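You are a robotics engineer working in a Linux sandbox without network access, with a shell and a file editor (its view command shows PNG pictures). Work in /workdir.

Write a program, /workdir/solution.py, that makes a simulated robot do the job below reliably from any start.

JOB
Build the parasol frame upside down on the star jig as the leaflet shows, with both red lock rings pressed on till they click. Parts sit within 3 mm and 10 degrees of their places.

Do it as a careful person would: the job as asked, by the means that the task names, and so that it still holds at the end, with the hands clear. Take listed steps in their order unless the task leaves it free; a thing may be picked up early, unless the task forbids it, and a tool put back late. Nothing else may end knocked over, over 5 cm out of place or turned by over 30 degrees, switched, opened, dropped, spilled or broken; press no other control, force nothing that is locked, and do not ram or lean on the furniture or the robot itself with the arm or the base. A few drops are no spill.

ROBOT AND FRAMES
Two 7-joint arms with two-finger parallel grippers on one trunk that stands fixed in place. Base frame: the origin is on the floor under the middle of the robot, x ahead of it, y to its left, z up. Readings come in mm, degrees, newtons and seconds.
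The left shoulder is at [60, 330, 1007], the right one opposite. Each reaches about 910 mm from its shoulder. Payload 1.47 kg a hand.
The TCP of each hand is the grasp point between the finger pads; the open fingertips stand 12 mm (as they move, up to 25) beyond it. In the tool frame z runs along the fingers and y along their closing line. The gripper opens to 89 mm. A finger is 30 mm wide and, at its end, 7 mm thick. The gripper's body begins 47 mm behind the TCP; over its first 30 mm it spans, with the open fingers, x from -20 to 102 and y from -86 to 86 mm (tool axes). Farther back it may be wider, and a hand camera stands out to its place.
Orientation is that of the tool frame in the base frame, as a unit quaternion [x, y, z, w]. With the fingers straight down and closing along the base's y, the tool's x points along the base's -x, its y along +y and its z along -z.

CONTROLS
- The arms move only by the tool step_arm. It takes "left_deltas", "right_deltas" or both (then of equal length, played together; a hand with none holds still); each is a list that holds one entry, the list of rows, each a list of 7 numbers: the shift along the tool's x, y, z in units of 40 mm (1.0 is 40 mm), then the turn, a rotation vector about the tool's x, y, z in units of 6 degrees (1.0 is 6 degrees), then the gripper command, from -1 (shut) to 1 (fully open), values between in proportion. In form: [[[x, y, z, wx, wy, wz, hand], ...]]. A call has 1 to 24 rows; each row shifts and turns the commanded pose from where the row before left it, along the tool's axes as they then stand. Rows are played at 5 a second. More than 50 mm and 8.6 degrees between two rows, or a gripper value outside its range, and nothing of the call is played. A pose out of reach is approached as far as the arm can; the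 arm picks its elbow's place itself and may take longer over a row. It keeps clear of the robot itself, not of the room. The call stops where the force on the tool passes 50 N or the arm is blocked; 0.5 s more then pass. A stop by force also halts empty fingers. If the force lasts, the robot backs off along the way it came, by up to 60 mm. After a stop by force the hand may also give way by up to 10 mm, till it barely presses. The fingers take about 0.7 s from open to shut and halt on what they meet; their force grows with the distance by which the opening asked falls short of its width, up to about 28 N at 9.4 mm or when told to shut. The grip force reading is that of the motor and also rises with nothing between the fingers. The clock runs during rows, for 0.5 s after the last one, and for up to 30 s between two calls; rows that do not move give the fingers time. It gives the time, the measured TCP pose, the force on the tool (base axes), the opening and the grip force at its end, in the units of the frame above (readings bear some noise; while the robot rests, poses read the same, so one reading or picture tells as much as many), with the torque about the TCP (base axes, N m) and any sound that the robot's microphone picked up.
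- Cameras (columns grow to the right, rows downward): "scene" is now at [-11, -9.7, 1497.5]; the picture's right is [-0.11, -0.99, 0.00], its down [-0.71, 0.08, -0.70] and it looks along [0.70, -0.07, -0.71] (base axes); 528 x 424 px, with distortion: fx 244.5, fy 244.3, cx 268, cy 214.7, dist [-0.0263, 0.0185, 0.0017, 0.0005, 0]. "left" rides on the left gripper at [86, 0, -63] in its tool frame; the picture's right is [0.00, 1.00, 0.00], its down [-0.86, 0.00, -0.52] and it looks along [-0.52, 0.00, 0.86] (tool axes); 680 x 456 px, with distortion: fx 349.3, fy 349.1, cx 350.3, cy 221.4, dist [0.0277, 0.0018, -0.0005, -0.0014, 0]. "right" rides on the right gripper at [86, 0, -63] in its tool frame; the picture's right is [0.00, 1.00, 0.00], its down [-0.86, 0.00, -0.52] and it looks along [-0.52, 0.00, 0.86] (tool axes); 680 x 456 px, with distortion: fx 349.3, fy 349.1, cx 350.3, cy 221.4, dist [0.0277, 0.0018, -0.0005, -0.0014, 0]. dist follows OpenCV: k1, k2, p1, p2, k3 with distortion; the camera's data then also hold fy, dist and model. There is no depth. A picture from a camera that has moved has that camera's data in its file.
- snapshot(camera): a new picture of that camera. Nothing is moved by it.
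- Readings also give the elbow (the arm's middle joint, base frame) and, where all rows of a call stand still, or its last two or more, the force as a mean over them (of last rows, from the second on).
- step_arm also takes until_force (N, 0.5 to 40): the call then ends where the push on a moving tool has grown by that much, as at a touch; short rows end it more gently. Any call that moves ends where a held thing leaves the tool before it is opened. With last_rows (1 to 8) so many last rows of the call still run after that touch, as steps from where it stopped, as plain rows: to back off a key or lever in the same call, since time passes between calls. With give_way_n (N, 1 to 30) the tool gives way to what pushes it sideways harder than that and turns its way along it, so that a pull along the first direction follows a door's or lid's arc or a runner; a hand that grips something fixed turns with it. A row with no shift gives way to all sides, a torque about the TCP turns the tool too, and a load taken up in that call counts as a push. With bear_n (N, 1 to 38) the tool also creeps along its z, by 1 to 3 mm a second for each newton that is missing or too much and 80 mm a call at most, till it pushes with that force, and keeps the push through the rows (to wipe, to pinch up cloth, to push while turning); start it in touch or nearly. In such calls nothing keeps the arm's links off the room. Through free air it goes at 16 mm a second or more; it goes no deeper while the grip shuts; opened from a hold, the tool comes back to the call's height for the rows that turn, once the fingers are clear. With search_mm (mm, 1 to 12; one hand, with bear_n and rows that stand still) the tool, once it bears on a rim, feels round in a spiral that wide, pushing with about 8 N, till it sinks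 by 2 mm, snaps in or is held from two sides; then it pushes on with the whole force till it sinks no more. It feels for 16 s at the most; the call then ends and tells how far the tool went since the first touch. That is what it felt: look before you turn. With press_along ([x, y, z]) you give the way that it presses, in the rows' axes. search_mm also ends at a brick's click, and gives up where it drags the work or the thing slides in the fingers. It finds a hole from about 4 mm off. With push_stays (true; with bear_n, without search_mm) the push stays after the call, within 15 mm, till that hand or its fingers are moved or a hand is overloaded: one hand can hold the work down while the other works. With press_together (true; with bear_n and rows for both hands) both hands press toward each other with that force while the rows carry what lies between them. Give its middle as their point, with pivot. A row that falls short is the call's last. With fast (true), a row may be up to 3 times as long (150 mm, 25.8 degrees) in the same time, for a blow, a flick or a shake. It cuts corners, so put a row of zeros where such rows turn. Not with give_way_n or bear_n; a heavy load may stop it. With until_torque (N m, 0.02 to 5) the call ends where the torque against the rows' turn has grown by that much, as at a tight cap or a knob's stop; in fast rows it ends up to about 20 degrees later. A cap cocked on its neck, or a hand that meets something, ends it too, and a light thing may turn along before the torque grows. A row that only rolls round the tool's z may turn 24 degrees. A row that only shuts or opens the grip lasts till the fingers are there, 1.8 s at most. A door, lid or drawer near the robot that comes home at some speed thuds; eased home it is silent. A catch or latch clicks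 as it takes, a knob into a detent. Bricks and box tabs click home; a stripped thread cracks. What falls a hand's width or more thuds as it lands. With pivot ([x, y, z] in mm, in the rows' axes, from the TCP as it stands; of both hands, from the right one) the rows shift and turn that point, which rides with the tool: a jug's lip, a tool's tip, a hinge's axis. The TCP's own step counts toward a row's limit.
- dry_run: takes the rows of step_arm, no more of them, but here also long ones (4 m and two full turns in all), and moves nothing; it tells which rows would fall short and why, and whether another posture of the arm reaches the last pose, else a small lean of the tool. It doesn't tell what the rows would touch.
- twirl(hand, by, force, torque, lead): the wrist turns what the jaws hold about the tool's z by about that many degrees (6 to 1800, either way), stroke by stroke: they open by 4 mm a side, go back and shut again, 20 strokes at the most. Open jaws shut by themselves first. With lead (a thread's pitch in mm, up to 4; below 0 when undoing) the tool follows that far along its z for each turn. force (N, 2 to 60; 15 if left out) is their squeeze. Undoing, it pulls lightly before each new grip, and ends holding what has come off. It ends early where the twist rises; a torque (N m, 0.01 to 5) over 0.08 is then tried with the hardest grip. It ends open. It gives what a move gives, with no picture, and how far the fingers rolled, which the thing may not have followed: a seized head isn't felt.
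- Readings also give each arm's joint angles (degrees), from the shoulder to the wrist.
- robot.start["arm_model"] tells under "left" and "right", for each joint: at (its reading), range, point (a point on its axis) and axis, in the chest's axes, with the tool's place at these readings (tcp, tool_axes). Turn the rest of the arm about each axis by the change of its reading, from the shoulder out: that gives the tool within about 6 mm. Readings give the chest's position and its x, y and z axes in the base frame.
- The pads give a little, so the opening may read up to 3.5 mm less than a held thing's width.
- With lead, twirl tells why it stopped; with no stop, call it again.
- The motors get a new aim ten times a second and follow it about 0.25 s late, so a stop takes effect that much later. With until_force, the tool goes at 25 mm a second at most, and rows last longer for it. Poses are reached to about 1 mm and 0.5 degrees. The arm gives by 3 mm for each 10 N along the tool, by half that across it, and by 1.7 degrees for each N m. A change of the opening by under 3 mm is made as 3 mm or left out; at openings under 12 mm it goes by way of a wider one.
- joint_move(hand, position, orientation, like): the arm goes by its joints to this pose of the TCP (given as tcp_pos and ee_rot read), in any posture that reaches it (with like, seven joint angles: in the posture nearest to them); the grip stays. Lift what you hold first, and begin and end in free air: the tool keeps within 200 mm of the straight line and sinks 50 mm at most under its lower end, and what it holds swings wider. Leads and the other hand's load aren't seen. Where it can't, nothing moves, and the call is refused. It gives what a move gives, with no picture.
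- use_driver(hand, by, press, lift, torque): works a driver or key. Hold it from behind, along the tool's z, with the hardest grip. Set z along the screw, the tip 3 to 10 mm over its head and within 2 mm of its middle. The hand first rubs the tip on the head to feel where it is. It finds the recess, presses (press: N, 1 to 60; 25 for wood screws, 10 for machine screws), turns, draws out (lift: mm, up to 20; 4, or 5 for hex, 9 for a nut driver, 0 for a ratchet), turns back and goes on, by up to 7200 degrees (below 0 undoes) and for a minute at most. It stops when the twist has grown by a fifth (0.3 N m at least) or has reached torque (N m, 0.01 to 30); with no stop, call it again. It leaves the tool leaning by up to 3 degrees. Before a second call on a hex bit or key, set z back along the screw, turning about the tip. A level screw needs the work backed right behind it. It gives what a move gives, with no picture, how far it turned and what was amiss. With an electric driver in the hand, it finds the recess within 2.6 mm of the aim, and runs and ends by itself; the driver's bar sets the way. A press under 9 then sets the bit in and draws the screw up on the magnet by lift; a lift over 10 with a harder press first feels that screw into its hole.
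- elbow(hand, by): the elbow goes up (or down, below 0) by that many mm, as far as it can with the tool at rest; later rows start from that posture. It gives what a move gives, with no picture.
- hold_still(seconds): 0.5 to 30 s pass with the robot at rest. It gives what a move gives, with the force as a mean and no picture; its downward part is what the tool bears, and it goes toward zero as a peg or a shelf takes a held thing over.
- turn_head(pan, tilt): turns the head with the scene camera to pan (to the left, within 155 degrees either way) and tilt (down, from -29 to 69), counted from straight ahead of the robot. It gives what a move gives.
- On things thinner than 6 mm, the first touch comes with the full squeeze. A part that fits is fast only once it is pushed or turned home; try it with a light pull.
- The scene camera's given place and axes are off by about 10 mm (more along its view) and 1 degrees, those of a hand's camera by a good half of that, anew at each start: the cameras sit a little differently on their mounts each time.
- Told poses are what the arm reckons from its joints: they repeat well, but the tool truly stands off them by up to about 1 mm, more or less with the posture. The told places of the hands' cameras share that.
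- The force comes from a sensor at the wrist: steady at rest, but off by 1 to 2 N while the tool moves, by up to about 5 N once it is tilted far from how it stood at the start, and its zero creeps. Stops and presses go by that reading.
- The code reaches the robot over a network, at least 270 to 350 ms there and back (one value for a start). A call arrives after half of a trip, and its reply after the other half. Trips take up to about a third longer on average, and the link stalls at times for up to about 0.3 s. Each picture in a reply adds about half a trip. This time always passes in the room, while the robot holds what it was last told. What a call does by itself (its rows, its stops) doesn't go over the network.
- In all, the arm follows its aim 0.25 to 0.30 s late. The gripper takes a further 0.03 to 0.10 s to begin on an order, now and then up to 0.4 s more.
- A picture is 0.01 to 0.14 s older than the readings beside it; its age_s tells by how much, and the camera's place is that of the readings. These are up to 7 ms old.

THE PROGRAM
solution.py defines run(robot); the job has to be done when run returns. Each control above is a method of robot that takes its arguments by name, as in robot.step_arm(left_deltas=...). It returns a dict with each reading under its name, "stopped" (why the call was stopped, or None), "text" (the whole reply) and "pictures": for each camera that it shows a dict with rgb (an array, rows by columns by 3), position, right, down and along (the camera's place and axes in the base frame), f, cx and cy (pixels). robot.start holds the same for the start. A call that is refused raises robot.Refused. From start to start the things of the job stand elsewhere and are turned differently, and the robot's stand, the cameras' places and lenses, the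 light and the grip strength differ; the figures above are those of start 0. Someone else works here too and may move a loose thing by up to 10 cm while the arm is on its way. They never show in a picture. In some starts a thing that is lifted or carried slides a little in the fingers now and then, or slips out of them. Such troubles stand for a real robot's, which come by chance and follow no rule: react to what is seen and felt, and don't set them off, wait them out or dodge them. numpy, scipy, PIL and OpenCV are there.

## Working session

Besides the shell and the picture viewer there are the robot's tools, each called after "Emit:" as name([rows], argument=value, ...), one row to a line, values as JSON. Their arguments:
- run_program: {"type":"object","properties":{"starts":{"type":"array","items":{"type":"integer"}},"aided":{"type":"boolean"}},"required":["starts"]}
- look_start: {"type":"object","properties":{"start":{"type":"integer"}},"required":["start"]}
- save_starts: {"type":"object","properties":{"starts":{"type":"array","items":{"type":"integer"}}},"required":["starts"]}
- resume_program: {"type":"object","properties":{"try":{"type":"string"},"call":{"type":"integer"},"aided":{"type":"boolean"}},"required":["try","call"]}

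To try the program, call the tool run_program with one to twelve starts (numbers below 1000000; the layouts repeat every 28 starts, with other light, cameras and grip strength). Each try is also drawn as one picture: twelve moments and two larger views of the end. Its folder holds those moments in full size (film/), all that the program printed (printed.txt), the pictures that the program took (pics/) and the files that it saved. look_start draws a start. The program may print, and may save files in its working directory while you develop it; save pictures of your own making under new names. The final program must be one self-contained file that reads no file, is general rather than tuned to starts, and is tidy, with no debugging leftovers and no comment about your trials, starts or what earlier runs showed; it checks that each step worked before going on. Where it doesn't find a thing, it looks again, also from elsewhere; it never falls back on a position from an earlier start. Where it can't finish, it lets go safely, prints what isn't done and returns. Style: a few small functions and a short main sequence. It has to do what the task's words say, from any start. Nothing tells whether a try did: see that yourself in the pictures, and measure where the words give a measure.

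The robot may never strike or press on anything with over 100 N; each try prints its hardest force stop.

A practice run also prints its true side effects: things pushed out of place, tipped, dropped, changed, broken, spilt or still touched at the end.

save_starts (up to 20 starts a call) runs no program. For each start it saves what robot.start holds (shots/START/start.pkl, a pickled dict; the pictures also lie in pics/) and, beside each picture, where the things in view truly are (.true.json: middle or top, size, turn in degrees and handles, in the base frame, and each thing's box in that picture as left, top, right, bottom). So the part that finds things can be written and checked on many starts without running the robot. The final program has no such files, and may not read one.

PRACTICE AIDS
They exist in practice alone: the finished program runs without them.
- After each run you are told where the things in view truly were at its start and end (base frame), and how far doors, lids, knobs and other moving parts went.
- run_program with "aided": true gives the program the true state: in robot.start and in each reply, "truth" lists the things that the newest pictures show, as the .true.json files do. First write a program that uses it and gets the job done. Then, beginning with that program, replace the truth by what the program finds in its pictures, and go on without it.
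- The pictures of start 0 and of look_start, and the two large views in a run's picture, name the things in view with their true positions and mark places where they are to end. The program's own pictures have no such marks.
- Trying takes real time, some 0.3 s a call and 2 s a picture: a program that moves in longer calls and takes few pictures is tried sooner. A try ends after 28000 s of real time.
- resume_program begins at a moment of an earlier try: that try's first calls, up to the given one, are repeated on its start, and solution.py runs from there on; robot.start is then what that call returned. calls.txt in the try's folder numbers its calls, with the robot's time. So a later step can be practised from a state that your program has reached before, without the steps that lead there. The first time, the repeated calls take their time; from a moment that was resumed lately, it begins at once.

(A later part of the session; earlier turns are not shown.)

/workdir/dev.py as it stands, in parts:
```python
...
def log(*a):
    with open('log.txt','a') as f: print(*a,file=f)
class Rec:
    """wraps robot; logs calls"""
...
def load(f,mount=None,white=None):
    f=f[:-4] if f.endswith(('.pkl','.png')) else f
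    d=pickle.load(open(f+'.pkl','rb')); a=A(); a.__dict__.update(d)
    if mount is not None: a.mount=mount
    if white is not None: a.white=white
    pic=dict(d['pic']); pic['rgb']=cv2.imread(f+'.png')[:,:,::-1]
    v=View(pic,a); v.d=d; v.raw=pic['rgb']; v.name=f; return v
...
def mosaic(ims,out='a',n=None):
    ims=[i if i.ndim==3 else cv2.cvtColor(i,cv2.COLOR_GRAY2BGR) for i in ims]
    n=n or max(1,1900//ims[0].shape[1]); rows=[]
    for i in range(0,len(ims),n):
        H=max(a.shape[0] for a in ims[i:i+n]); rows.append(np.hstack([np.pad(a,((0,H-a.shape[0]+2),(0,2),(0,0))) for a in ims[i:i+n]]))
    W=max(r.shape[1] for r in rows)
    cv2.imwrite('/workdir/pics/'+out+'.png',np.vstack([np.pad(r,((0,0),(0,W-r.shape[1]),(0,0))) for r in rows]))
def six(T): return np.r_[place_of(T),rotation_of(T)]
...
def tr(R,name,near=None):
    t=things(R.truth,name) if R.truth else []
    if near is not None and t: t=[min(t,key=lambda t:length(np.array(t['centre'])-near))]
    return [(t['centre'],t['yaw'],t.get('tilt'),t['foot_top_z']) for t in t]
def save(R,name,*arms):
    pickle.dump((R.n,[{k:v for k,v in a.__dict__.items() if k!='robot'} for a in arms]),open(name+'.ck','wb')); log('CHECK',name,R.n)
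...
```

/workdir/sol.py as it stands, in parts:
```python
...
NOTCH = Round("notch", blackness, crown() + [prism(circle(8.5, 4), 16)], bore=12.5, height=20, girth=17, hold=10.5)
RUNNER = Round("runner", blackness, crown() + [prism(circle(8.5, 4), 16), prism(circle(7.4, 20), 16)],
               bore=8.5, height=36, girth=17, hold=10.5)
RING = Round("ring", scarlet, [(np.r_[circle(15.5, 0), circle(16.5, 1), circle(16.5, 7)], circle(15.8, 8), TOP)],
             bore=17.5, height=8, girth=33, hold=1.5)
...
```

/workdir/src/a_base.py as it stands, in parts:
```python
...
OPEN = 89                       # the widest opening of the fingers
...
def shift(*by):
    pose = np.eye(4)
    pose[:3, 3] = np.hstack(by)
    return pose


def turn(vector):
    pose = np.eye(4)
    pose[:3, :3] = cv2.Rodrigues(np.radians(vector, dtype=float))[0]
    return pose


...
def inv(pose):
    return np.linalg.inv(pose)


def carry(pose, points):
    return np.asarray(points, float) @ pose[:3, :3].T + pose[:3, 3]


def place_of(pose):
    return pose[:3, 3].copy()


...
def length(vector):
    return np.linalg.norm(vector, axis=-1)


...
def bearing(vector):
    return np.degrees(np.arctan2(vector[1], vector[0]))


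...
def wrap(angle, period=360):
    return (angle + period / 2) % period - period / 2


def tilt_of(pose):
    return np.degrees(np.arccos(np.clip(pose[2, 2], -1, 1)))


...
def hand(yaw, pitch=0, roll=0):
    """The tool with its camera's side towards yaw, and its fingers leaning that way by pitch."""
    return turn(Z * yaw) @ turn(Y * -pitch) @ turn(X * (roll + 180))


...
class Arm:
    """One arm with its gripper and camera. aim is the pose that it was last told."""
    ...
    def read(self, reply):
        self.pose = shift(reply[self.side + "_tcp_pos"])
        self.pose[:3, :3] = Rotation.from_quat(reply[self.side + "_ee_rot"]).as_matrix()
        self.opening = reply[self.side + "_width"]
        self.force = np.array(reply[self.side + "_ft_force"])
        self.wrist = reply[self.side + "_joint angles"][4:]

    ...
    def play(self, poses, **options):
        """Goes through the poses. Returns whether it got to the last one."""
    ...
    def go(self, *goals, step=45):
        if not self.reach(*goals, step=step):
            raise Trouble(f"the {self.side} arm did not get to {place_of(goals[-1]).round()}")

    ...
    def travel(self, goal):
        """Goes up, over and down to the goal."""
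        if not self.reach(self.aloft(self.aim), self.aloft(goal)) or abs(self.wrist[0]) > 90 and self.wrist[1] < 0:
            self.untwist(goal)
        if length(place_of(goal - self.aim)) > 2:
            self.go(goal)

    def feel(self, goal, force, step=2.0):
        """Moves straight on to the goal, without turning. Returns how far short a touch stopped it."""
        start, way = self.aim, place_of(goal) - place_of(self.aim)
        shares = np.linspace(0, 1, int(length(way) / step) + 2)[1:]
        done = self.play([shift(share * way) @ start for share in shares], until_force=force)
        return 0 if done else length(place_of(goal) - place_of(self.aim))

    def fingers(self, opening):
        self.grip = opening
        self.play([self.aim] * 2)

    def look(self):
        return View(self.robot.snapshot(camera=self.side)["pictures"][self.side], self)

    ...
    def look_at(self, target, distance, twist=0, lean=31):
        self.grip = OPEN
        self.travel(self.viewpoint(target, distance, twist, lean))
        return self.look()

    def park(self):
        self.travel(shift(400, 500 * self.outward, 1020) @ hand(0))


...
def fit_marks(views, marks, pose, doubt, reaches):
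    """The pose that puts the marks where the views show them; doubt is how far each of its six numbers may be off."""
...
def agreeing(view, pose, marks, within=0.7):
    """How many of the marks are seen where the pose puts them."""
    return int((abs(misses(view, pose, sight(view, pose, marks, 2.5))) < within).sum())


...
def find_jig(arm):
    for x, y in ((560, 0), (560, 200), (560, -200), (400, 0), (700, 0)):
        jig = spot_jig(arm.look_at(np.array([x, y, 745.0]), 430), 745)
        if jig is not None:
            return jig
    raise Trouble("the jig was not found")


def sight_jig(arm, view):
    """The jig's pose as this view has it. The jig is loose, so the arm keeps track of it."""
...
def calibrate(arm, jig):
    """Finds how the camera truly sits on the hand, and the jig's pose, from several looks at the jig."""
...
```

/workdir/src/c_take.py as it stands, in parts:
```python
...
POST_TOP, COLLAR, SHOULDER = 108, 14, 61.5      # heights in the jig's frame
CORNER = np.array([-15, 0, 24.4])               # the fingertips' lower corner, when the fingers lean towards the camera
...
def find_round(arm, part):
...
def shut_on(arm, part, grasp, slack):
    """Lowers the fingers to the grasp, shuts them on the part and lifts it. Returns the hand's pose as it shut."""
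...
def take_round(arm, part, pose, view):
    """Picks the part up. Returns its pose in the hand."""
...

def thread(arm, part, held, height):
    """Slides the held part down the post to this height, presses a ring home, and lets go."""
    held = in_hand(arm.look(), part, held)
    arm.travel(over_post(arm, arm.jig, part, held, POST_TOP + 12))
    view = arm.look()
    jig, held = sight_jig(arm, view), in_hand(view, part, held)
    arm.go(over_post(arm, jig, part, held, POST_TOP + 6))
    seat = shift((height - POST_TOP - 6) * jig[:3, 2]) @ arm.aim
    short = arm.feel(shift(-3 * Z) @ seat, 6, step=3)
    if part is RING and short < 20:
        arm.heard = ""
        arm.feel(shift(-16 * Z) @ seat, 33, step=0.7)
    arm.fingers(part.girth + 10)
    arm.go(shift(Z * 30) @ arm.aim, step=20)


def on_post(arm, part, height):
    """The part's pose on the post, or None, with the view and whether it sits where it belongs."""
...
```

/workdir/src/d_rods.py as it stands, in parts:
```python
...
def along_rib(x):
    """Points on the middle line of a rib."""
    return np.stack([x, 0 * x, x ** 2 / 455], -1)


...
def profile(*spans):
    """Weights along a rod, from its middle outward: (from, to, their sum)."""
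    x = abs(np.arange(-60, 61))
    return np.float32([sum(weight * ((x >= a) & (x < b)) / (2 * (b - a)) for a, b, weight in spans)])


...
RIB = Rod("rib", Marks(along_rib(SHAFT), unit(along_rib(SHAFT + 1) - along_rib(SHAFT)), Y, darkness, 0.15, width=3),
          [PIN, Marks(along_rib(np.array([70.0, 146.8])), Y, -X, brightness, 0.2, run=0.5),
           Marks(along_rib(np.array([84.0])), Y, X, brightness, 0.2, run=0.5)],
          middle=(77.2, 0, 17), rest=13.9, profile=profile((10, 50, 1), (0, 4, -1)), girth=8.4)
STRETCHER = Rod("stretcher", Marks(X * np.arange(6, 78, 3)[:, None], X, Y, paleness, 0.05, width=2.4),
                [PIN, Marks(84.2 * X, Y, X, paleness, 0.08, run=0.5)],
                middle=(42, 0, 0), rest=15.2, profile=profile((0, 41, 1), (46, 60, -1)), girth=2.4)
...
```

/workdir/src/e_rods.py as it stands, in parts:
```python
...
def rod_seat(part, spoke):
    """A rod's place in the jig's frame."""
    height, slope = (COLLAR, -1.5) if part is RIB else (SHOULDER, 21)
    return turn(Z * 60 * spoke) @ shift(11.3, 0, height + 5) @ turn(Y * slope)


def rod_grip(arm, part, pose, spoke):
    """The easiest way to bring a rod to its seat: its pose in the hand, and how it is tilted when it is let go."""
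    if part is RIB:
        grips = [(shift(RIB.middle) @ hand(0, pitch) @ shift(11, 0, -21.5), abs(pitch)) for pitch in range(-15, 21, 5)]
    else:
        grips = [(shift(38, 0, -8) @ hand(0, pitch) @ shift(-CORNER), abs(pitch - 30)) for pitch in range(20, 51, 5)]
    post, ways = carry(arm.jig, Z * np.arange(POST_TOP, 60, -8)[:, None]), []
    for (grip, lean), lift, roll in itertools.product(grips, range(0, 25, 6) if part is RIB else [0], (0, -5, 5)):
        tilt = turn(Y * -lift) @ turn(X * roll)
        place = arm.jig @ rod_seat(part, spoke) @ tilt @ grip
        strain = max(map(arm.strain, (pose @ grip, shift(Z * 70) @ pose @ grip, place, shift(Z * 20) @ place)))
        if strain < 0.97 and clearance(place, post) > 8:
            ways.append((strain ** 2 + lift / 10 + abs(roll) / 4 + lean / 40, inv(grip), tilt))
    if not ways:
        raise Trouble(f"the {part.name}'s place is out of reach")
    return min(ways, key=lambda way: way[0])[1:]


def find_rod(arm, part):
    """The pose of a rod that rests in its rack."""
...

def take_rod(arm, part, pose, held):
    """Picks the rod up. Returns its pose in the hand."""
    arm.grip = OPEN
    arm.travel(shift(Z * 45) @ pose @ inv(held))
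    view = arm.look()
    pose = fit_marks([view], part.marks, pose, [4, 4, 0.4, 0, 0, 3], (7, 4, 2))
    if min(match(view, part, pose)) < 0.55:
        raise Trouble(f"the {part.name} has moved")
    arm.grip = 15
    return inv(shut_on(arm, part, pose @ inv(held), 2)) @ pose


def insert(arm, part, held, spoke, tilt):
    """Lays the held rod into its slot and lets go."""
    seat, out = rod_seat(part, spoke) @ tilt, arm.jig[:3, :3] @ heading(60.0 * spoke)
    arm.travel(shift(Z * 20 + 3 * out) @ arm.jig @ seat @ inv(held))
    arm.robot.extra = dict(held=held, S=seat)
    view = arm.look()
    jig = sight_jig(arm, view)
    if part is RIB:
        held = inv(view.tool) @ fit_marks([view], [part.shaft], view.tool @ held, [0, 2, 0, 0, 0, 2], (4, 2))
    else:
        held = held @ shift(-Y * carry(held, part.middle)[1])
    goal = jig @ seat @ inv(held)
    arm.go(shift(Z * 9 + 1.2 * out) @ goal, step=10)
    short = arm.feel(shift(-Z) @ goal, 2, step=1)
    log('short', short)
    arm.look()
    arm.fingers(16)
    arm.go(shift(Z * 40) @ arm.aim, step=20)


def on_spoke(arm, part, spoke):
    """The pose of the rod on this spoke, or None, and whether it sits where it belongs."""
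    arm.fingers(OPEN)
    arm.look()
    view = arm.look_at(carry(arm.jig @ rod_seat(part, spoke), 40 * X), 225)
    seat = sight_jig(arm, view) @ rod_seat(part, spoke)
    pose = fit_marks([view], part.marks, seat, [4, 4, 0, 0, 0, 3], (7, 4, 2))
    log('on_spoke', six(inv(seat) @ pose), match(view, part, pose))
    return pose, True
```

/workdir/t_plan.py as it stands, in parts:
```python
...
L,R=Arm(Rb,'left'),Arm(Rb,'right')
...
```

View /workdir/start0/pics/000_scene.png

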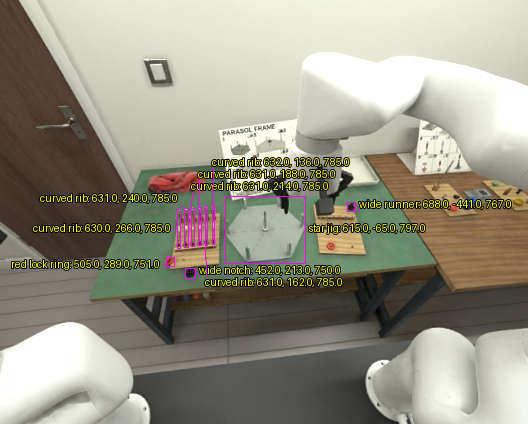

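View /workdir/pics/leaf0.png

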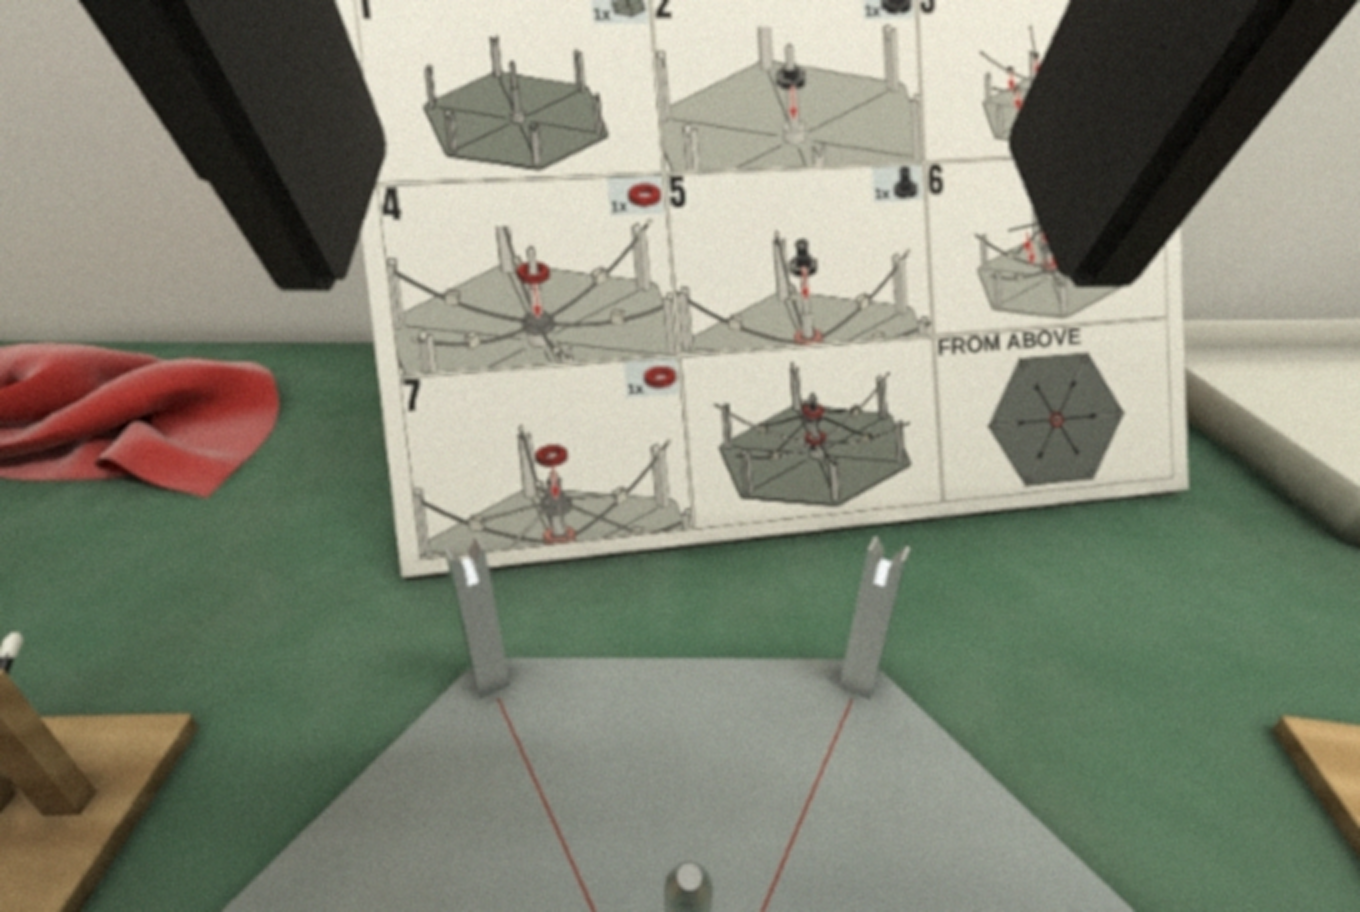

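```bash
cd /workdir && python -c "
from dev import *
ims=[cv2.imread('runs/019_start25/v%03d.png'%i) for i in (13,14,15,16,17,47)]
mosaic(ims,'a',3)
d=pickle.load(open('runs/019_start25/v017.pkl','rb'));print(json.dumps(d['truth'])[:2500])
"; ls runs/019_start25 | tail -30
```

```text
[{"name": "star jig", "centre": [615.0, -15.0, 797.0], "size": [320.0, 281.0, 114.0], "yaw": -90.0, "tilt": 0, "foot_top_z": [740.0, 854.0]}, {"name": "wide notch", "centre": [615.0, -15.0, 770.0], "size": [33.0, 33.0, 20.0], "yaw": 88.0, "tilt": 0, "foot_top_z": [760.0, 780.0]}, {"name": "wide runner", "centre": [539.0, -413.0, 758.0], "size": [33.0, 33.0, 36.0], "yaw": 107.0, "tilt": 0, "foot_top_z": [740.0, 776.0]}, {"name": "curved rib", "centre": [625.0, 340.0, 785.0], "size": [153.0, 8.0, 54.0], "yaw": 0.0, "tilt": 0, "foot_top_z": [758.0, 812.0]}, {"name": "silver stretcher", "centre": [654.0, -220.0, 761.0], "size": [86.0, 7.0, 4.0], "yaw": -3.0, "tilt": 0, "foot_top_z": [759.0, 763.0]}, {"name": "curved rib", "centre": [625.0, 314.0, 785.0], "size": [153.0, 8.0, 54.0], "yaw": 0.0, "tilt": 0, "foot_top_z": [758.0, 812.0]}, {"name": "silver stretcher", "centre": [653.0, -246.0, 761.0], "size": [86.0, 7.0, 4.0], "yaw": -3.0, "tilt": 0, "foot_top_z": [759.0, 763.0]}, {"name": "curved rib", "centre": [625.0, 288.0, 785.0], "size": [153.0, 8.0, 54.0], "yaw": 0.0, "tilt": 0, "foot_top_z": [758.0, 812.0]}, {"name": "silver stretcher", "centre": [651.0, -272.0, 761.0], "size": [86.0, 7.0, 4.0], "yaw": -3.0, "tilt": 0, "foot_top_z": [759.0, 763.0]}, {"name": "curved rib", "centre": [625.0, 262.0, 785.0], "size": [153.0, 8.0, 54.0], "yaw": 0.0, "tilt": 0, "foot_top_z": [758.0, 812.0]}, {"name": "silver stretcher", "centre": [650.0, -298.0, 761.0], "size": [86.0, 7.0, 4.0], "yaw": -3.0, "tilt":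 0, "foot_top_z": [759.0, 763.0]}, {"name": "curved rib", "centre": [690.0, 28.0, 793.0], "size": [153.0, 8.0, 54.0], "yaw": 30.0, "tilt": 0, "foot_top_z": [766.0, 820.0]}, {"name": "silver stretcher", "centre": [649.0, -324.0, 761.0], "size": [86.0, 7.0, 4.0], "yaw": -3.0, "tilt": 0, "foot_top_z": [759.0, 763.0]}, {"name": "curved rib", "centre": [625.0, 210.0, 785.0], "size": [153.0, 8.0, 54.0], "yaw": 0.0, "tilt": 0, "foot_top_z": [758.0, 812.0]}, {"name": "silver stretcher", "centre": [648.0, -350.0, 761.0], "size": [86.0, 7.0, 4.0], "yaw": -3.0, "tilt": 0, "foot_top_z": [759.0, 763.0]}, {"name": "red lock ring", "centre": [458.0, 373.0, 744.0], "size": [33.0, 33.0, 8.0], "yaw": 43.0, "tilt": 0, "foot_top_z": [740.0, 748.0]}]
v041.pkl
v041.png
v042.pkl
v042.png
v043.pkl
v043.png
v044.pkl
v044.png
v045.pkl
v045.png
v046.pkl
v046.png
v047.pkl
v047.png
v048.pkl
v048.png
v049.pkl
v049.png
v050.pkl
v050.png
v051.pkl
v051.png
v052.pkl
v052.png
v053.pkl
v053.png
v054.pkl
v054.png
v055.pkl
v055.png
```

View /workdir/pics/a.png

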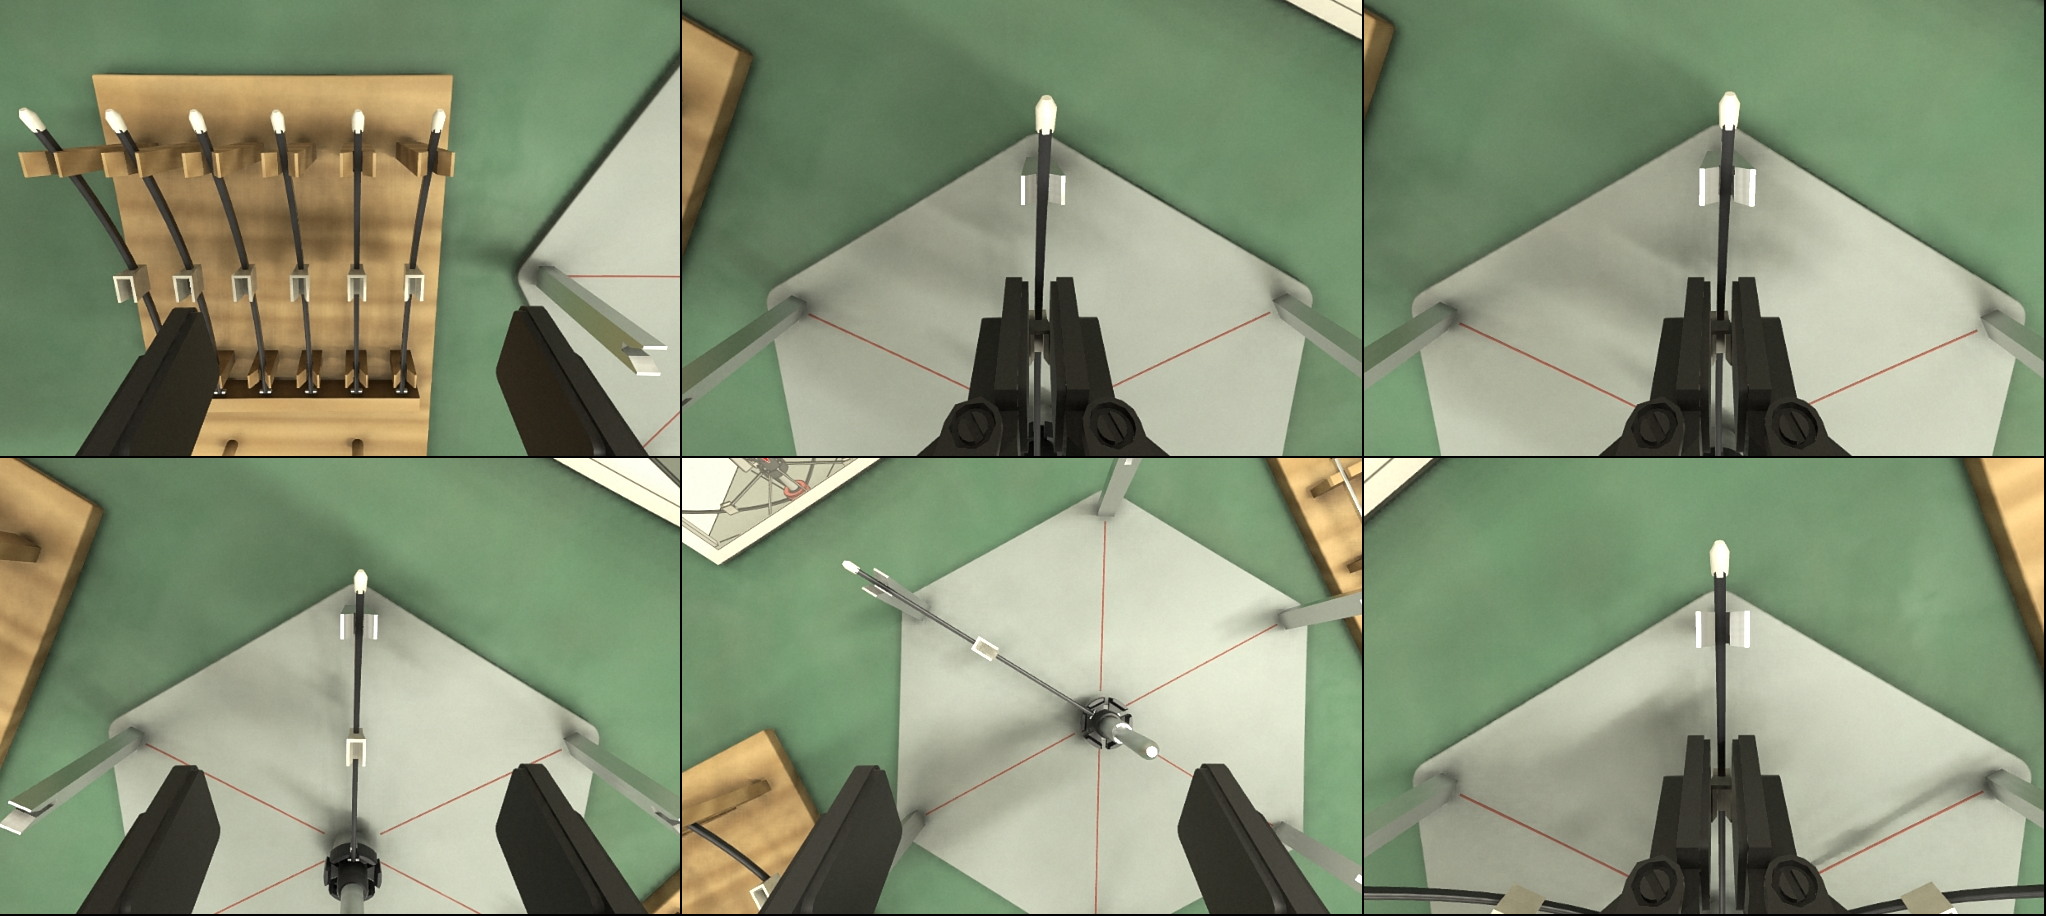

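```bash
cd /workdir && python - <<'EOF'
import re
p='src/a_base.py'; s=open(p).read()
s=s.replace('''    def fingers(self, opening):''','''    def settle(self, goal, point):
        """Goes to the goal, and corrects the aim till this point of the tool is where the goal puts it."""
        self.go(goal, step=10)
        for _ in range(4):
            miss = carry(goal, point) - carry(self.pose, point)
            if not 0.25 < length(miss) < 4:
                break
            self.play([shift(miss) @ self.aim] * 3)

    def fingers(self, opening):''')
open(p,'w').write(s)
p='src/c_take.py'; s=open(p).read()
s=s.replace('''    if part is RING and short < 20:
        arm.heard = ""
        arm.feel(shift(-16 * Z) @ seat, 33, step=0.7)
    arm.fingers(part.girth + 10)
''','''    if part is RING and short < 20:
        log('snap', press(arm))
    arm.fingers(part.girth + 10)
''')
s=s.replace('''def thread(arm''','''def press(arm):
    """Presses the held ring down till it is heard to snap in, and eases off. Returns whether it did."""
    arm.heard = ""
    for _ in range(10):
        arm.play([shift(-0.6 * row * Z) @ arm.aim for row in range(1, 6)])
        snapped = "snap" in arm.heard or "click" in arm.heard
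        if snapped or arm.force[2] > 34:
            break
    arm.go(shift(Z * (arm.pose[2, 3] - arm.aim[2, 3])) @ arm.aim, step=4)
    return snapped


def thread(arm''')
open(p,'w').write(s)
p='src/d_rods.py'; s=open(p).read()
s=s.replace("profile=profile((10, 50, 1), (0, 4, -1)), girth=8.4)","profile=profile((10, 50, 1), (0, 4, -1)), girth=3)")
open(p,'w').write(s)
p='src/e_rods.py'; s=open(p).read()
s=s.replace('''(COLLAR, -1.5) if part is RIB else (SHOULDER, 21)
    return turn(Z * 60 * spoke) @ shift(11.3, 0, height + 5)''','''(COLLAR, 0) if part is RIB else (SHOULDER, 22)
    return turn(Z * 60 * spoke) @ shift(10.9, 0, height + 7.3)''')
s=s.replace('''[(shift(RIB.middle) @ hand(0, pitch) @ shift(11, 0, -21.5), abs(pitch)) for pitch in range(-15, 21, 5)]''',
'''[(shift(along_rib(np.array(88 + pitch / 6)) - 5 * Z) @ hand(0, pitch) @ shift(-CORNER), abs(pitch - 10))
                 for pitch in range(-10, 31, 5)]''')
s=s.replace("range(0, 25, 6) if part is RIB else [0]","range(2, 27, 6) if part is RIB else [2]")
s=s[:s.index('def insert')]+'''def insert(arm, part, held, spoke, tilt):
    """Lays the held rod into its slot and lets go."""
    seat = rod_seat(part, spoke)
    out, across = (arm.jig @ turn(Z * 60 * spoke))[:3, :2].T
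    arm.travel(shift(Z * 20 + 3 * out) @ arm.jig @ seat @ tilt @ inv(held))
    arm.robot.extra = dict(held=held, S=seat @ tilt)
    view = arm.look()
    jig = sight_jig(arm, view)
    seen = inv(view.tool) @ fit_marks([view], [part.shaft], view.tool @ held, [0, 2, 0, 0, 0, 0], (4, 2))
    log('in hand', seen[1, 3], agreeing(view, view.tool @ seen, [part.shaft]), 'jig', six(inv(arm.jig) @ jig))
    if part is RIB:
        held = seen
    goal = jig @ seat @ tilt @ inv(held)
    arm.go(shift(Z * 7.5 + 2.2 * out) @ goal, step=10)
    for along, aside in ((0, 0), (-0.8, 0), (0, 1.4), (0, -1.4), (1.2, 0)):
        aim = shift(along * out + aside * across) @ goal
        arm.settle(shift(Z * 7.5) @ aim, place_of(held))
        log('  pin', six(inv(jig @ turn(Z * 60 * spoke)) @ arm.pose @ held))
        arm.feel(shift(-9.5 * Z) @ arm.aim, 1.5, step=0.6)
        pin = inv(jig @ turn(Z * 60 * spoke)) @ arm.pose @ held
        log('  try', along, aside, six(pin), arm.force)
        if pin[2, 3] - seat[2, 3] < 2.5:
            break
        arm.go(shift(Z * 7.5) @ aim, step=5)
    arm.look()
    arm.fingers(13)
    arm.go(shift(Z * 40) @ arm.aim, step=20)


'''+s[s.index('def on_spoke'):]
s=s.replace("    arm.fingers(OPEN)\n    arm.look()\n    view = arm.look_at(carry(arm.jig @ rod_seat","    view = arm.look_at(carry(arm.jig @ rod_seat")
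s=s.replace("return inv(shut_on(arm, part, pose @ inv(held), 2)) @ pose","return squared(inv(shut_on(arm, part, pose @ inv(held), 2)) @ pose)")
s=s.replace('''def take_rod''','''def squared(held):
    """A rod's pose in the hand, once the pads have centred it and set it square."""
    return shift(place_of(held) * [1, 0, 1]) @ turn(Y * -bearing(held[::2, 0])) @ turn(X * 180)


def take_rod''')
open(p,'w').write(s)
EOF
./build.sh; cat t_plan.py; cat > solution.py <<'EOF'
import sys; sys.path.insert(0,'/workdir')
from dev import *
def mount(R,a,part,height):
    n=part.name
    R.tag='find '+n; pose,v=find_round(a,part); log('pose',six(pose),tilt_of(pose))
    R.tag='pre '+n; held=take_round(a,part,pose,v); log('held',six(held))
    R.tag='inhand '+n; a.heard=''; thread(a,part,held,height)
    R.tag='after '+n; p,v,home=on_post(a,part,height); print(n,home,'snap' in a.heard,tr(R,n,place_of(a.jig)))
def rod(R,a,part,k):
    n=part.name; R.tag='find '+n
    pose=find_rod(a,part); held,tilt=rod_grip(a,part,pose,k); log('plan',six(held),six(tilt))
    R.tag='pre '+n; held=take_rod(a,part,pose,held); log('held',six(held))
    R.tag='inhand %s %d'%(n,k); insert(a,part,held,k,tilt)
    R.tag='after %s %d'%(n,k); on_spoke(a,part,k); S=a.jig@rod_seat(part,k); t=tr(R,n,carry(S,part.middle))[0]
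    print(n,k,carry(inv(a.jig@turn(Z*60*k)),t[0]).round(1),t[3],round(wrap(t[1]-bearing(S[:,0]))),t[2])
def run(robot):
    R=Rec(robot); L,Rt=Arm(R,'left'),Arm(R,'right')
    Rt.park(); R.tag='over'
    jig=find_jig(L)
    R.tag='cal'; calibrate(L,jig)
    mount(R,L,NOTCH,COLLAR); save(R,'notch',L,Rt)
    for k in range(6): rod(R,L,RIB,k)
    save(R,'ribs',L,Rt)
    mount(R,L,RING,COLLAR+11); 
    L.park(); R.tag='cal'; calibrate(Rt,L.jig); save(R,'ring',L,Rt)
    mount(R,Rt,RUNNER,SHOULDER); save(R,'runner',L,Rt)
    for k in range(6): rod(R,Rt,STRETCHER,k)
    save(R,'stretchers',L,Rt)
    mount(R,Rt,RING,SHOULDER+11); Rt.park()
EOF
cp solution.py old/exp021.py
python -c "
from dev import *
for p in (-10,0,10,30):
    h=inv(shift(along_rib(np.array(88 + p / 6)) - 5 * Z) @ hand(0, p) @ shift(-CORNER)); print(abs(squared(h)-h).max())
"
```

```text
from dev import *
HAND_BOXES=np.array([[(-22,-52,-77),(102,52,-47)],[(-30,-52,-160),(30,52,-77)],[(-56,-17,-115),(-33,17,-78)],[(-15,-20,-47),(15,20,24.4)]])
def clearance(pose,points):
    p=carry(inv(pose),points)[:,None]
    return length(np.maximum(HAND_BOXES[:,0]-p,p-HAND_BOXES[:,1]).clip(0)).min()
class Rb: start={s+k:v for s in('left','right') for k,v in {'_tcp_pos':[0,0,0],'_ee_rot':[0,1,0,0],'_width':0,'_ft_force':[0,0,0],'_joint angles':[0]*7}.items()}
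L,R=Arm(Rb,'left'),Arm(Rb,'right')
for s in range(28):
    T=json.load(open(f'shots/{s}/pics/000_scene.true.json')); T=T['things'] if isinstance(T,dict) else T
    j=[t for t in T if 'jig' in t['name']][0]
    jig=shift(j['centre'][:2],745.8)@turn(Z*j['yaw'])
    post=carry(jig,Z*np.arange(108,60,-8)[:,None])
    out=[]
    for arm,name in ((L,'rib'),(R,'stretcher')):
        rest=shift(j['centre'][0]+(-66 if name=='rib' else -20),j['centre'][1]+(285 if name=='rib' else -330),760)
        o=[]
        for k in range(6):
            best=None
            if name=='rib': opts=itertools.product(range(-15,21,5),(0,6,12,18,24),(0,-5,5))
            else: opts=itertools.product(range(20,51,5),(0,),(0,-5,5,-10,10))
            for p,b,r in opts:
                if name=='rib': tool=shift(77.2,0,17)@hand(0,p)@shift(11,0,-21.5); seat=jig@turn(Z*60*k)@shift(11,0,19)
                else: tool=shift(38,0,-8)@hand(0,p)@shift(-CORNER); seat=jig@turn(Z*60*k)@shift(11,0,66.5)@turn(Y*23)
                place=seat@turn(Y*-b)@turn(X*r)@tool
                st=max(arm.strain(rest@tool),arm.strain(shift(Z*70)@rest@tool),arm.strain(place),arm.strain(shift(Z*20)@place)); c=clearance(place,post)-4
                cost=100*(st>0.95)+100*(c<4)+st**2+b/10+abs(r)/4+abs(p-(0 if name=='rib' else 35))/40
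                if best is None or cost<best[0]: best=(cost,p,b,r,st,c)
            o.append(('!' if best[0]>99 else '')+'%d/%d/%d'%best[1:4]+('(%.2f)'%best[4] if best[4]>.8 else ''))
        out.append(' '.join(o))
    print(s,j['centre'][:2],' | '.join(out))
3.2085644047384743e-15
1.471998537260852e-15
3.787065775476065e-16
4.20886990798408e-15
```

Emit:
run_program(starts=[25,6], aided=true)

```text
start 25: the program crashed; ended at 384 s after 184 calls; force stops 0; side effects: none; picture: runs/021_start25/film.png
truly, at the start (base frame, mm): star jig middle [615.0, -15.0, 797.0], turned -90.0 degrees; wide notch middle [451.0, 236.0, 750.0], turned 180.0 degrees; wide runner middle [539.0, -413.0, 758.0], turned 107.0 degrees; curved rib middle [625.0, 340.0, 785.0], turned 0.0 degrees; silver stretcher middle [654.0, -220.0, 761.0], turned -3.0 degrees; curved rib middle [625.0, 314.0, 785.0], turned 0.0 degrees; silver stretcher middle [653.0, -246.0, 761.0], turned -3.0 degrees; curved rib middle [625.0, 288.0, 785.0], turned 0.0 degrees; silver stretcher middle [651.0, -272.0, 761.0], turned -3.0 degrees; curved rib middle [625.0, 262.0, 785.0], turned 0.0 degrees; silver stretcher middle [650.0, -298.0, 761.0], turned -3.0 degrees; curved rib middle [625.0, 236.0, 785.0], turned 0.0 degrees; silver stretcher middle [649.0, -324.0, 761.0], turned -3.0 degrees; curved rib middle [625.0, 210.0, 785.0], turned 0.0 degrees; silver stretcher middle [648.0, -350.0, 761.0], turned -3.0 degrees; red lock ring middle [458.0, 373.0, 744.0], turned 43.0 degrees
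truly, at the end (base frame, mm): star jig middle [615.0, -15.0, 797.0], turned -90.0 degrees; wide notch middle [615.0, -15.0, 770.0], turned 89.0 degrees; wide runner middle [539.0, -413.0, 758.0], turned 107.0 degrees; curved rib middle [615.0, -101.0, 793.0], turned -90.0 degrees; curved rib middle [624.0, 314.0, 785.0], turned 0.0 degrees; curved rib middle [542.0, -58.0, 783.0], turned -151.0 degrees; curved rib middle [541.0, 27.0, 792.0], turned 150.0 degrees; curved rib middle [615.0, 70.0, 792.0], turned 90.0 degrees; curved rib middle [689.0, 27.0, 792.0], turned 30.0 degrees; red lock ring middle [458.0, 373.0, 744.0], turned 43.0 degrees; red lock ring middle [456.0, -255.0, 744.0], turned -58.0 degrees; curved rib holder middle [594.0, 275.0, 775.0], turned -90.0 degrees; red cloth middle [943.0, 395.0, 761.0], its own corners [[893.0, 501.0, 755.0], [947.0, 432.0, 741.0], [876.0, 246.0, 741.0], [981.0, 447.0, 741.0]], 27% lying open; stretcher holder middle [632.0, -284.0, 752.0], turned -93.0 degrees
notch True False [([615.0, -15.0, 770.0], 90.0, 0, [760.0, 780.0])]
rib 0 [85.7 -0.9 46.4] [765.0, 820.0] 0 0
rib 1 [84.  -0.6 46.4] [765.0, 820.0] 0 0
rib 2 [84.8  0.4 47.4] [765.0, 820.0] 0 0
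rib 3 [84.9  1.7 37.4] [746.0, 820.0] -1 8
rib 4 [87.2  0.4 47.4] [765.0, 820.0] 0 0
Traceback (most recent call last):
  File "solution.py", line 22, in run
    for k in range(6): rod(R,L,RIB,k)
                       ~~~^^^^^^^^^^^
  File "solution.py", line 12, in rod
    R.tag='pre '+n; held=take_rod(a,part,pose,held); log('held',six(held))
                         ~~~~~~~~^^^^^^^^^^^^^^^^^^
  File "/workdir/sol.py", line 907, in take_rod
    raise Trouble(f"the {part.name} has moved")
sol.Trouble: the rib has moved

start 6: the program ran to its end; ended at 977 s after 458 calls; force stops 0; side effects: none; picture: runs/021_start6/film.png
truly, at the start (base frame, mm): star jig middle [515.0, -15.0, 797.0], turned -90.0 degrees; wide notch middle [351.0, 327.0, 752.0], turned 131.0 degrees; wide runner middle [610.0, -281.0, 762.0], turned 48.0 degrees; curved rib middle [526.0, 357.0, 785.0], turned -5.0 degrees; silver stretcher middle [496.0, -232.0, 761.0], turned -6.0 degrees; curved rib middle [524.0, 331.0, 785.0], turned -5.0 degrees; silver stretcher middle [493.0, -258.0, 761.0], turned -6.0 degrees; curved rib middle [521.0, 305.0, 785.0], turned -5.0 degrees; silver stretcher middle [491.0, -283.0, 761.0], turned -6.0 degrees; curved rib middle [519.0, 279.0, 785.0], turned -5.0 degrees; silver stretcher middle [488.0, -309.0, 761.0], turned -6.0 degrees; curved rib middle [516.0, 253.0, 785.0], turned -5.0 degrees; silver stretcher middle [485.0, -335.0, 761.0], turned -6.0 degrees; curved rib middle [514.0, 227.0, 785.0], turned -5.0 degrees; silver stretcher middle [483.0, -361.0, 761.0], turned -6.0 degrees; red lock ring middle [392.0, 264.0, 753.0], turned -95.0 degrees
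truly, at the end (base frame, mm): star jig middle [515.0, -15.0, 797.0], turned -90.0 degrees; wide notch middle [515.0, -15.0, 770.0], turned -150.0 degrees; wide runner middle [515.0, -15.0, 826.0], turned 88.0 degrees; curved rib middle [589.0, -58.0, 793.0], turned -30.0 degrees; silver stretcher middle [557.0, 9.0, 800.0], turned 30.0 degrees; curved rib middle [441.0, -58.0, 793.0], turned -150.0 degrees; silver stretcher middle [515.0, 34.0, 800.0], turned 90.0 degrees; curved rib middle [515.0, -100.0, 792.0], turned -90.0 degrees; silver stretcher middle [473.0, 10.0, 800.0], turned 150.0 degrees; curved rib middle [441.0, 28.0, 792.0], turned 150.0 degrees; silver stretcher middle [473.0, -39.0, 800.0], turned -150.0 degrees; curved rib middle [515.0, 70.0, 792.0], turned 90.0 degrees; silver stretcher middle [515.0, -63.0, 800.0], turned -90.0 degrees; curved rib middle [588.0, 28.0, 792.0], turned 30.0 degrees; silver stretcher middle [557.0, -39.0, 800.0], turned -30.0 degrees; red lock ring middle [515.0, -15.0, 775.0], turned 18.0 degrees
notch True False [([515.0, -14.0, 770.0], -150.0, 0, [760.0, 780.0])]
rib 0 [86.6 -1.1 47. ] [765.0, 820.0] 0 0
rib 1 [85.4 -1.5 48. ] [766.0, 820.0] 0 0
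rib 2 [84.6  0.  48. ] [766.0, 820.0] 0 0
rib 3 [84.7  1.2 47. ] [765.0, 820.0] 0 0
rib 4 [86.4  1.3 48. ] [765.0, 820.0] 0 0
rib 5 [87.4 -0.3 48. ] [766.0, 820.0] 0 0
ring True True [([515.0, -15.0, 775.0], 18.0, 0, [771.0, 779.0])]
runner False False [([515.0, -14.0, 826.0], 90.0, 0, [808.0, 844.0])]
stretcher 0 [49.9 -0.  53.8] [783.0, 817.0] 0 21
stretcher 1 [49.1 -0.1 53.8] [783.0, 817.0] 0 21
stretcher 2 [49.8  0.1 53.8] [783.0, 817.0] 0 21
stretcher 3 [49.9  0.6 53.8] [783.0, 817.0] 0 21
stretcher 4 [49.4  0.3 53.8] [783.0, 817.0] 0 21
stretcher 5 [51.   0.3 53.8] [783.0, 817.0] 0 21
ring True True [([515.0, -15.0, 775.0], 18.0, 0, [771.0, 779.0])]
```

```bash
cd /workdir && grep -vE '^#' runs/021_start6/log.txt | cut -c1-170; echo; grep -vE '^#' runs/021_start25/log.txt | cut -c1-170; grep -n snap runs/021_start6/log.txt | head
```

```text
pose [353.72 328.19 743.57  -1.55 -14.6   12.17] 14.652686369900382
held [-22.32   0.58  33.1    1.22 135.26   0.55]
on_post [ 0.61  0.19 13.26 -0.    0.   60.43] 0.12816338
CHECK notch 43
plan [-105.5     0.     21.31 -179.32    0.    -15.69] [ 0.  0.  0.  0. -2.  0.]
held [-105.84    0.     21.14  179.33   -0.     15.52]
in hand -0.43812606624794626 3 jig [ 0.    0.    0.19  0.03 -0.27  0.  ]
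  pin [10.75 -0.18 28.92  0.47 -2.1   0.17]
  try 0 0 [11.23  0.07 23.11  0.5  -1.99  0.17] [ 0.1 -1.4  0.5]
on_spoke [-0.17  0.19 -0.    0.   -0.   -0.17] (1.0, 1.0)
plan [-105.5     0.     21.31 -179.32    0.    -15.69] [ 0.  0.  0.  0. -2.  0.]
held [-105.73    0.     21.39  179.32   -0.     15.68]
in hand -0.01769222408825044 3 jig [ 0.    0.    0.47  0.39 -0.2   0.  ]
  pin [11.5   0.24 28.57 -0.05 -2.07  0.25]
  try 0 0 [10.67 -0.11 20.12 -0.12 -1.99  0.09] [ 0.5 -1.2  0.1]
on_spoke [ 0.06 -0.36 -0.    0.    0.    0.36] (0.84, 0.8)
plan [-105.5     0.     21.31 -179.32    0.    -15.69] [ 0.  0.  0.  0. -2.  0.]
held [-105.39    0.     21.35  179.32   -0.     15.67]
in hand -0.04354934350473627 3 jig [ 0.    0.    0.35  0.62  0.28 -0.  ]
  pin [11.26 -0.44 28.3   0.32 -1.87  0.13]
  try 0 0 [10.98  0.2  19.81 -0.13 -1.99  0.1 ] [0.3 0.2 0.9]
on_spoke [-0.09 -0.14  0.   -0.   -0.    0.09] (1.0, 1.0)
plan [-105.5     0.     21.31 -179.32    0.    -15.69] [ 0.  0.  0.  0. -2.  0.]
held [-105.6     0.     22.5   179.36   -0.     15.15]
in hand -0.2604362790149821 3 jig [ 0.   -0.    0.52  0.31  0.56 -0.  ]
  pin [10.88 -0.28 29.71  0.04 -1.84  0.11]
  try 0 0 [10.64 -0.14 20.46 -0.05 -1.7   0.11] [ 0.2 -0.1  0.4]
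on_spoke [-0.92 -0.66  0.    0.    0.    0.43] (0.88, 0.8)
plan [-105.5     0.     21.31 -179.32    0.    -15.69] [ 0.  0.  0.  0. -2.  0.]
held [-105.28    0.     21.43  179.36   -0.     15.15]
in hand -0.8817245029401874 3 jig [ 0.   -0.    0.44 -0.2   0.54  0.  ]
  pin [10.46 -0.15 29.08  0.26 -2.16  0.24]
  try 0 0 [11.11 -0.01 22.88  0.26 -2.16  0.24] [-0.1 -0.5  0. ]
on_spoke [-0.53  0.31  0.   -0.   -0.   -0.02] (0.96, 0.8)
plan [-105.5     0.     21.31 -179.32    0.    -15.69] [ 0.  0.  0.  0. -2.  0.]
held [-105.63    0.     21.37  179.32   -0.     15.68]
in hand -1.032642444248694 3 jig [ 0.    0.    0.19 -0.34  0.05  0.  ]
  pin [11.22 -0.43 27.67 -0.03 -1.8   0.28]
  try 0 0 [10.36 -0.76 20.28 -0.03 -1.8   0.28] [-0.3 -0.4  0. ]
on_spoke [-0.48 -0.45  0.    0.   -0.    0.23] (1.0, 0.6)
CHECK ribs 197
pose [390.5  264.96 748.4    0.     0.     8.67] 0.0
held [-16.47   0.21  25.66 -24.46 133.27  -9.95]
snap True
on_post [-0.28  0.05 25.03  0.   -0.    0.61] 0.05177364
CHECK ring 245
pose [ 601.75 -280.09  748.46   13.46   27.29   40.49] 29.782027045164778
held [ -21.85    0.45   31.85 -135.11   66.46  -55.92]
on_post [-1.23  0.75 53.3  -0.    0.   11.15] 0.2877787
CHECK runner 272
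plan [ -43.91    0.     -1.53 -173.87    0.    -46.59] [ 0.  0.  0.  0. -2.  0.]
held [-43.76   0.    -1.77 173.94  -0.    46.31]
in hand 0.37752778994661185 3 jig [ 0.    0.   -0.03  0.01 -0.02  0.  ]
  pin [10.52 -0.45 76.4   0.02 19.98 -0.22]
  try 0 0 [10.57 -0.14 69.08  0.05 20.1  -0.21] [-0.5 -0.1 -0.5]
on_spoke [-0.06  0.02  0.   -0.    0.   -1.35] (0.25, 1.0)
plan [ -43.91    0.     -1.53 -173.87    0.    -46.59] [ 0.  0.  0.  0. -2.  0.]
held [-44.89   0.    -1.81 173.83  -0.    46.71]
in hand 0.5112230128954707 3 jig [ 0.    0.    0.19  0.01 -0.02  0.  ]
  pin [10.88  0.35 76.05  0.07 20.28  0.06]
  try 0 0 [10.58  0.65 70.75  0.07 20.28  0.06] [-0.7 -0.3 -0.8]
on_spoke [-0.8   0.31  0.    0.   -0.   -0.43] (0.3333333333333333, 1.0)
plan [ -43.91    0.     -1.53 -173.87    0.    -46.59] [ 0.  0.  0.  0. -2.  0.]
held [-43.74   0.    -2.27 173.75  -0.    47.04]
in hand 0.500185869203051 3 jig [-0.    0.    0.26 -0.    0.02  0.  ]
  pin [11.84  0.38 77.2  -0.11 20.06 -0.05]
  try 0 0 [10.77  0.45 69.81 -0.08 19.95 -0.04] [-0.2 -0.3 -1.4]
on_spoke [ 0.14  0.03  0.   -0.   -0.   -0.14] (1.0, 1.0)
plan [ -43.91    0.     -1.53 -173.87    0.    -46.59] [ 0.  0.  0.  0. -2.  0.]
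held [-43.74   0.    -1.05 173.98  -0.    46.16]
in hand 0.5366126381239269 4 jig [ 0.    0.    0.33 -0.02  0.06  0.  ]
  pin [11.22  0.37 76.17  0.16 19.86  0.04]
  try 0 0 [11.4   0.49 68.57  0.16 19.86  0.04] [-1.5 -0.1 -0.4]
on_spoke [ 0.86 -0.08  0.    0.    0.    1.38] (0.25, 0.6666666666666666)
plan [ -46.06    0.      1.09 -175.73    0.    -38.96] [ 0.  0.  0.  0. -2.  0.]
held [-45.36   0.     1.06 175.78  -0.    38.75]
in hand 0.1253561037608506 3 jig [-0.    0.    0.11 -0.09  0.04  0.  ]
  pin [ 9.96 -0.37 76.05  0.16 19.93  0.02]
  try 0 0 [10.04 -0.17 68.51  0.24 20.01  0.04] [-1.6 -0.7 -0.3]
on_spoke [-0.15 -0.17  0.   -0.    0.    0.2 ] (0.5833333333333334, 1.0)
plan [ -46.06    0.      1.09 -175.73    0.    -38.96] [ 0.  0.  0.  0. -2.  0.]
held [-45.95   0.     0.59 175.74  -0.    38.94]
in hand 0.413838986141144 3 jig [ 0.    0.    0.23 -0.05 -0.04 -0.  ]
  pin [10.81  0.26 76.81  0.11 20.1   0.09]
  try 0 0 [10.95 -0.01 68.61  0.11 20.1   0.09] [-0.8 -0.3 -0.6]
on_spoke [ 0.28 -0.4  -0.   -0.   -0.    0.36] (0.6666666666666666, 1.0)
CHECK stretchers 423
pose [ 417.64 -240.66  749.59    0.      0.     -4.42] 0.0
held [ -16.59   -0.22   26.15 -137.3    63.06  -57.03]
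snap True
on_post [-0.07  0.04 72.    0.   -0.    4.53] 0.25817296

pose [450.02 236.45 740.     0.     0.    -0.39] 0.0
held [-23.22  -0.48  31.98 128.87  73.89  53.74]
on_post [ 0.28 -0.24 14.79 -0.    0.    0.19] 0.09792094
CHECK notch 42
plan [-105.78    0.     13.53 -178.46    0.    -23.49] [ 0.  0.  0.  0. -2.  0.]
held [-106.02    0.     12.97  178.45   -0.     23.59]
in hand -0.4844219808171033 4 jig [ 0.    0.    0.6   0.02 -0.45  0.  ]
  pin [10.91  0.11 28.59 -0.36 -2.15 -0.1 ]
  try 0 0 [10.31 -0.08 19.27 -0.32 -1.93  0.02] [0.  0.9 0.1]
on_spoke [-0.66 -0.58 -0.    0.    0.    0.35] (1.0, 1.0)
plan [-105.5     0.     21.31 -179.32    0.    -15.69] [ 0.  0.  0.  0. -2.  0.]
held [-105.71    0.     21.93  179.35   -0.     15.3 ]
in hand -1.0962578685474682 2 jig [ 0.   -0.    0.86  0.4  -0.3   0.  ]
  pin [10.57  0.23 29.62 -0.04 -2.33 -0.09]
  try 0 0 [10.28 -0.26 23.   -0.04 -2.17 -0.09] [-0.3  0.3  0.1]
on_spoke [-1.07 -0.45  0.    0.   -0.    0.23] (0.84, 0.8)
plan [-105.5     0.     21.31 -179.32    0.    -15.69] [ 0.  0.  0.  0. -2.  0.]
held [-105.32    0.     21.4   179.32   -0.     15.66]
in hand -0.7945000281760031 3 jig [-0.    0.   -0.02  0.55  0.25 -0.  ]
  pin [11.42  0.19 29.13 -0.   -2.14  0.07]
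  try 0 0 [11.24 -0.54 25.02 -0.03 -2.03  0.07] [0.  0.6 0. ]
  pin [10.09 -0.11 29.04 -0.   -2.14  0.07]
  try -0.8 0 [ 9.5   0.7  23.43 -0.06 -1.92  0.06] [0.6 0.1 0.2]
on_spoke [-0.36  0.12  0.    0.   -0.    0.11] (1.0, 1.0)
plan [-105.5     0.     21.31 -179.32    0.    -15.69] [ 0.  0.  0.  0. -2.  0.]
held [-106.23    0.     21.33  179.32   -0.     15.66]
in hand -0.13428549341807638 2 jig [ 0.    0.    0.28  0.27  0.5  -0.  ]
  pin [12.43  0.24 28.89  0.12 -2.66 -0.88]
  try 0 0 [12.75  0.82 28.84  0.23 -2.69 -0.87] [-1.1 -0.3 -0.1]
  pin [16.23  2.22 27.47  0.11 -2.66 -0.77]
  try -0.8 0 [15.71  1.82 23.17  0.11 -2.66 -0.77] [-0.1  0.8 -0.4]
on_spoke [-1.    1.65  0.   -0.   -0.   -0.83] (0.88, 0.2)
plan [-105.78    0.     13.53 -178.46    0.    -23.49] [ 0.  0.  0.  0. -2.  0.]
held [-105.5     0.     13.39  178.47   -0.     23.39]
in hand -0.035332952198018575 4 jig [ 0.    0.    0.37 -0.32  0.51  0.  ]
  pin [10.91 -0.23 27.84  0.1  -2.28 -0.14]
  try 0 0 [10.14  0.1  22.72  0.1  -2.12 -0.14] [ 0.4  1.4 -0.3]
on_spoke [-0.59 -0.23  0.    0.    0.   -0.01] (1.0, 0.8)
plan [-104.31    0.     -2.16 -175.73    0.    -38.96] [ 0.  0.  0.  0. -2.  0.]
272:snap True
541:snap True
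```

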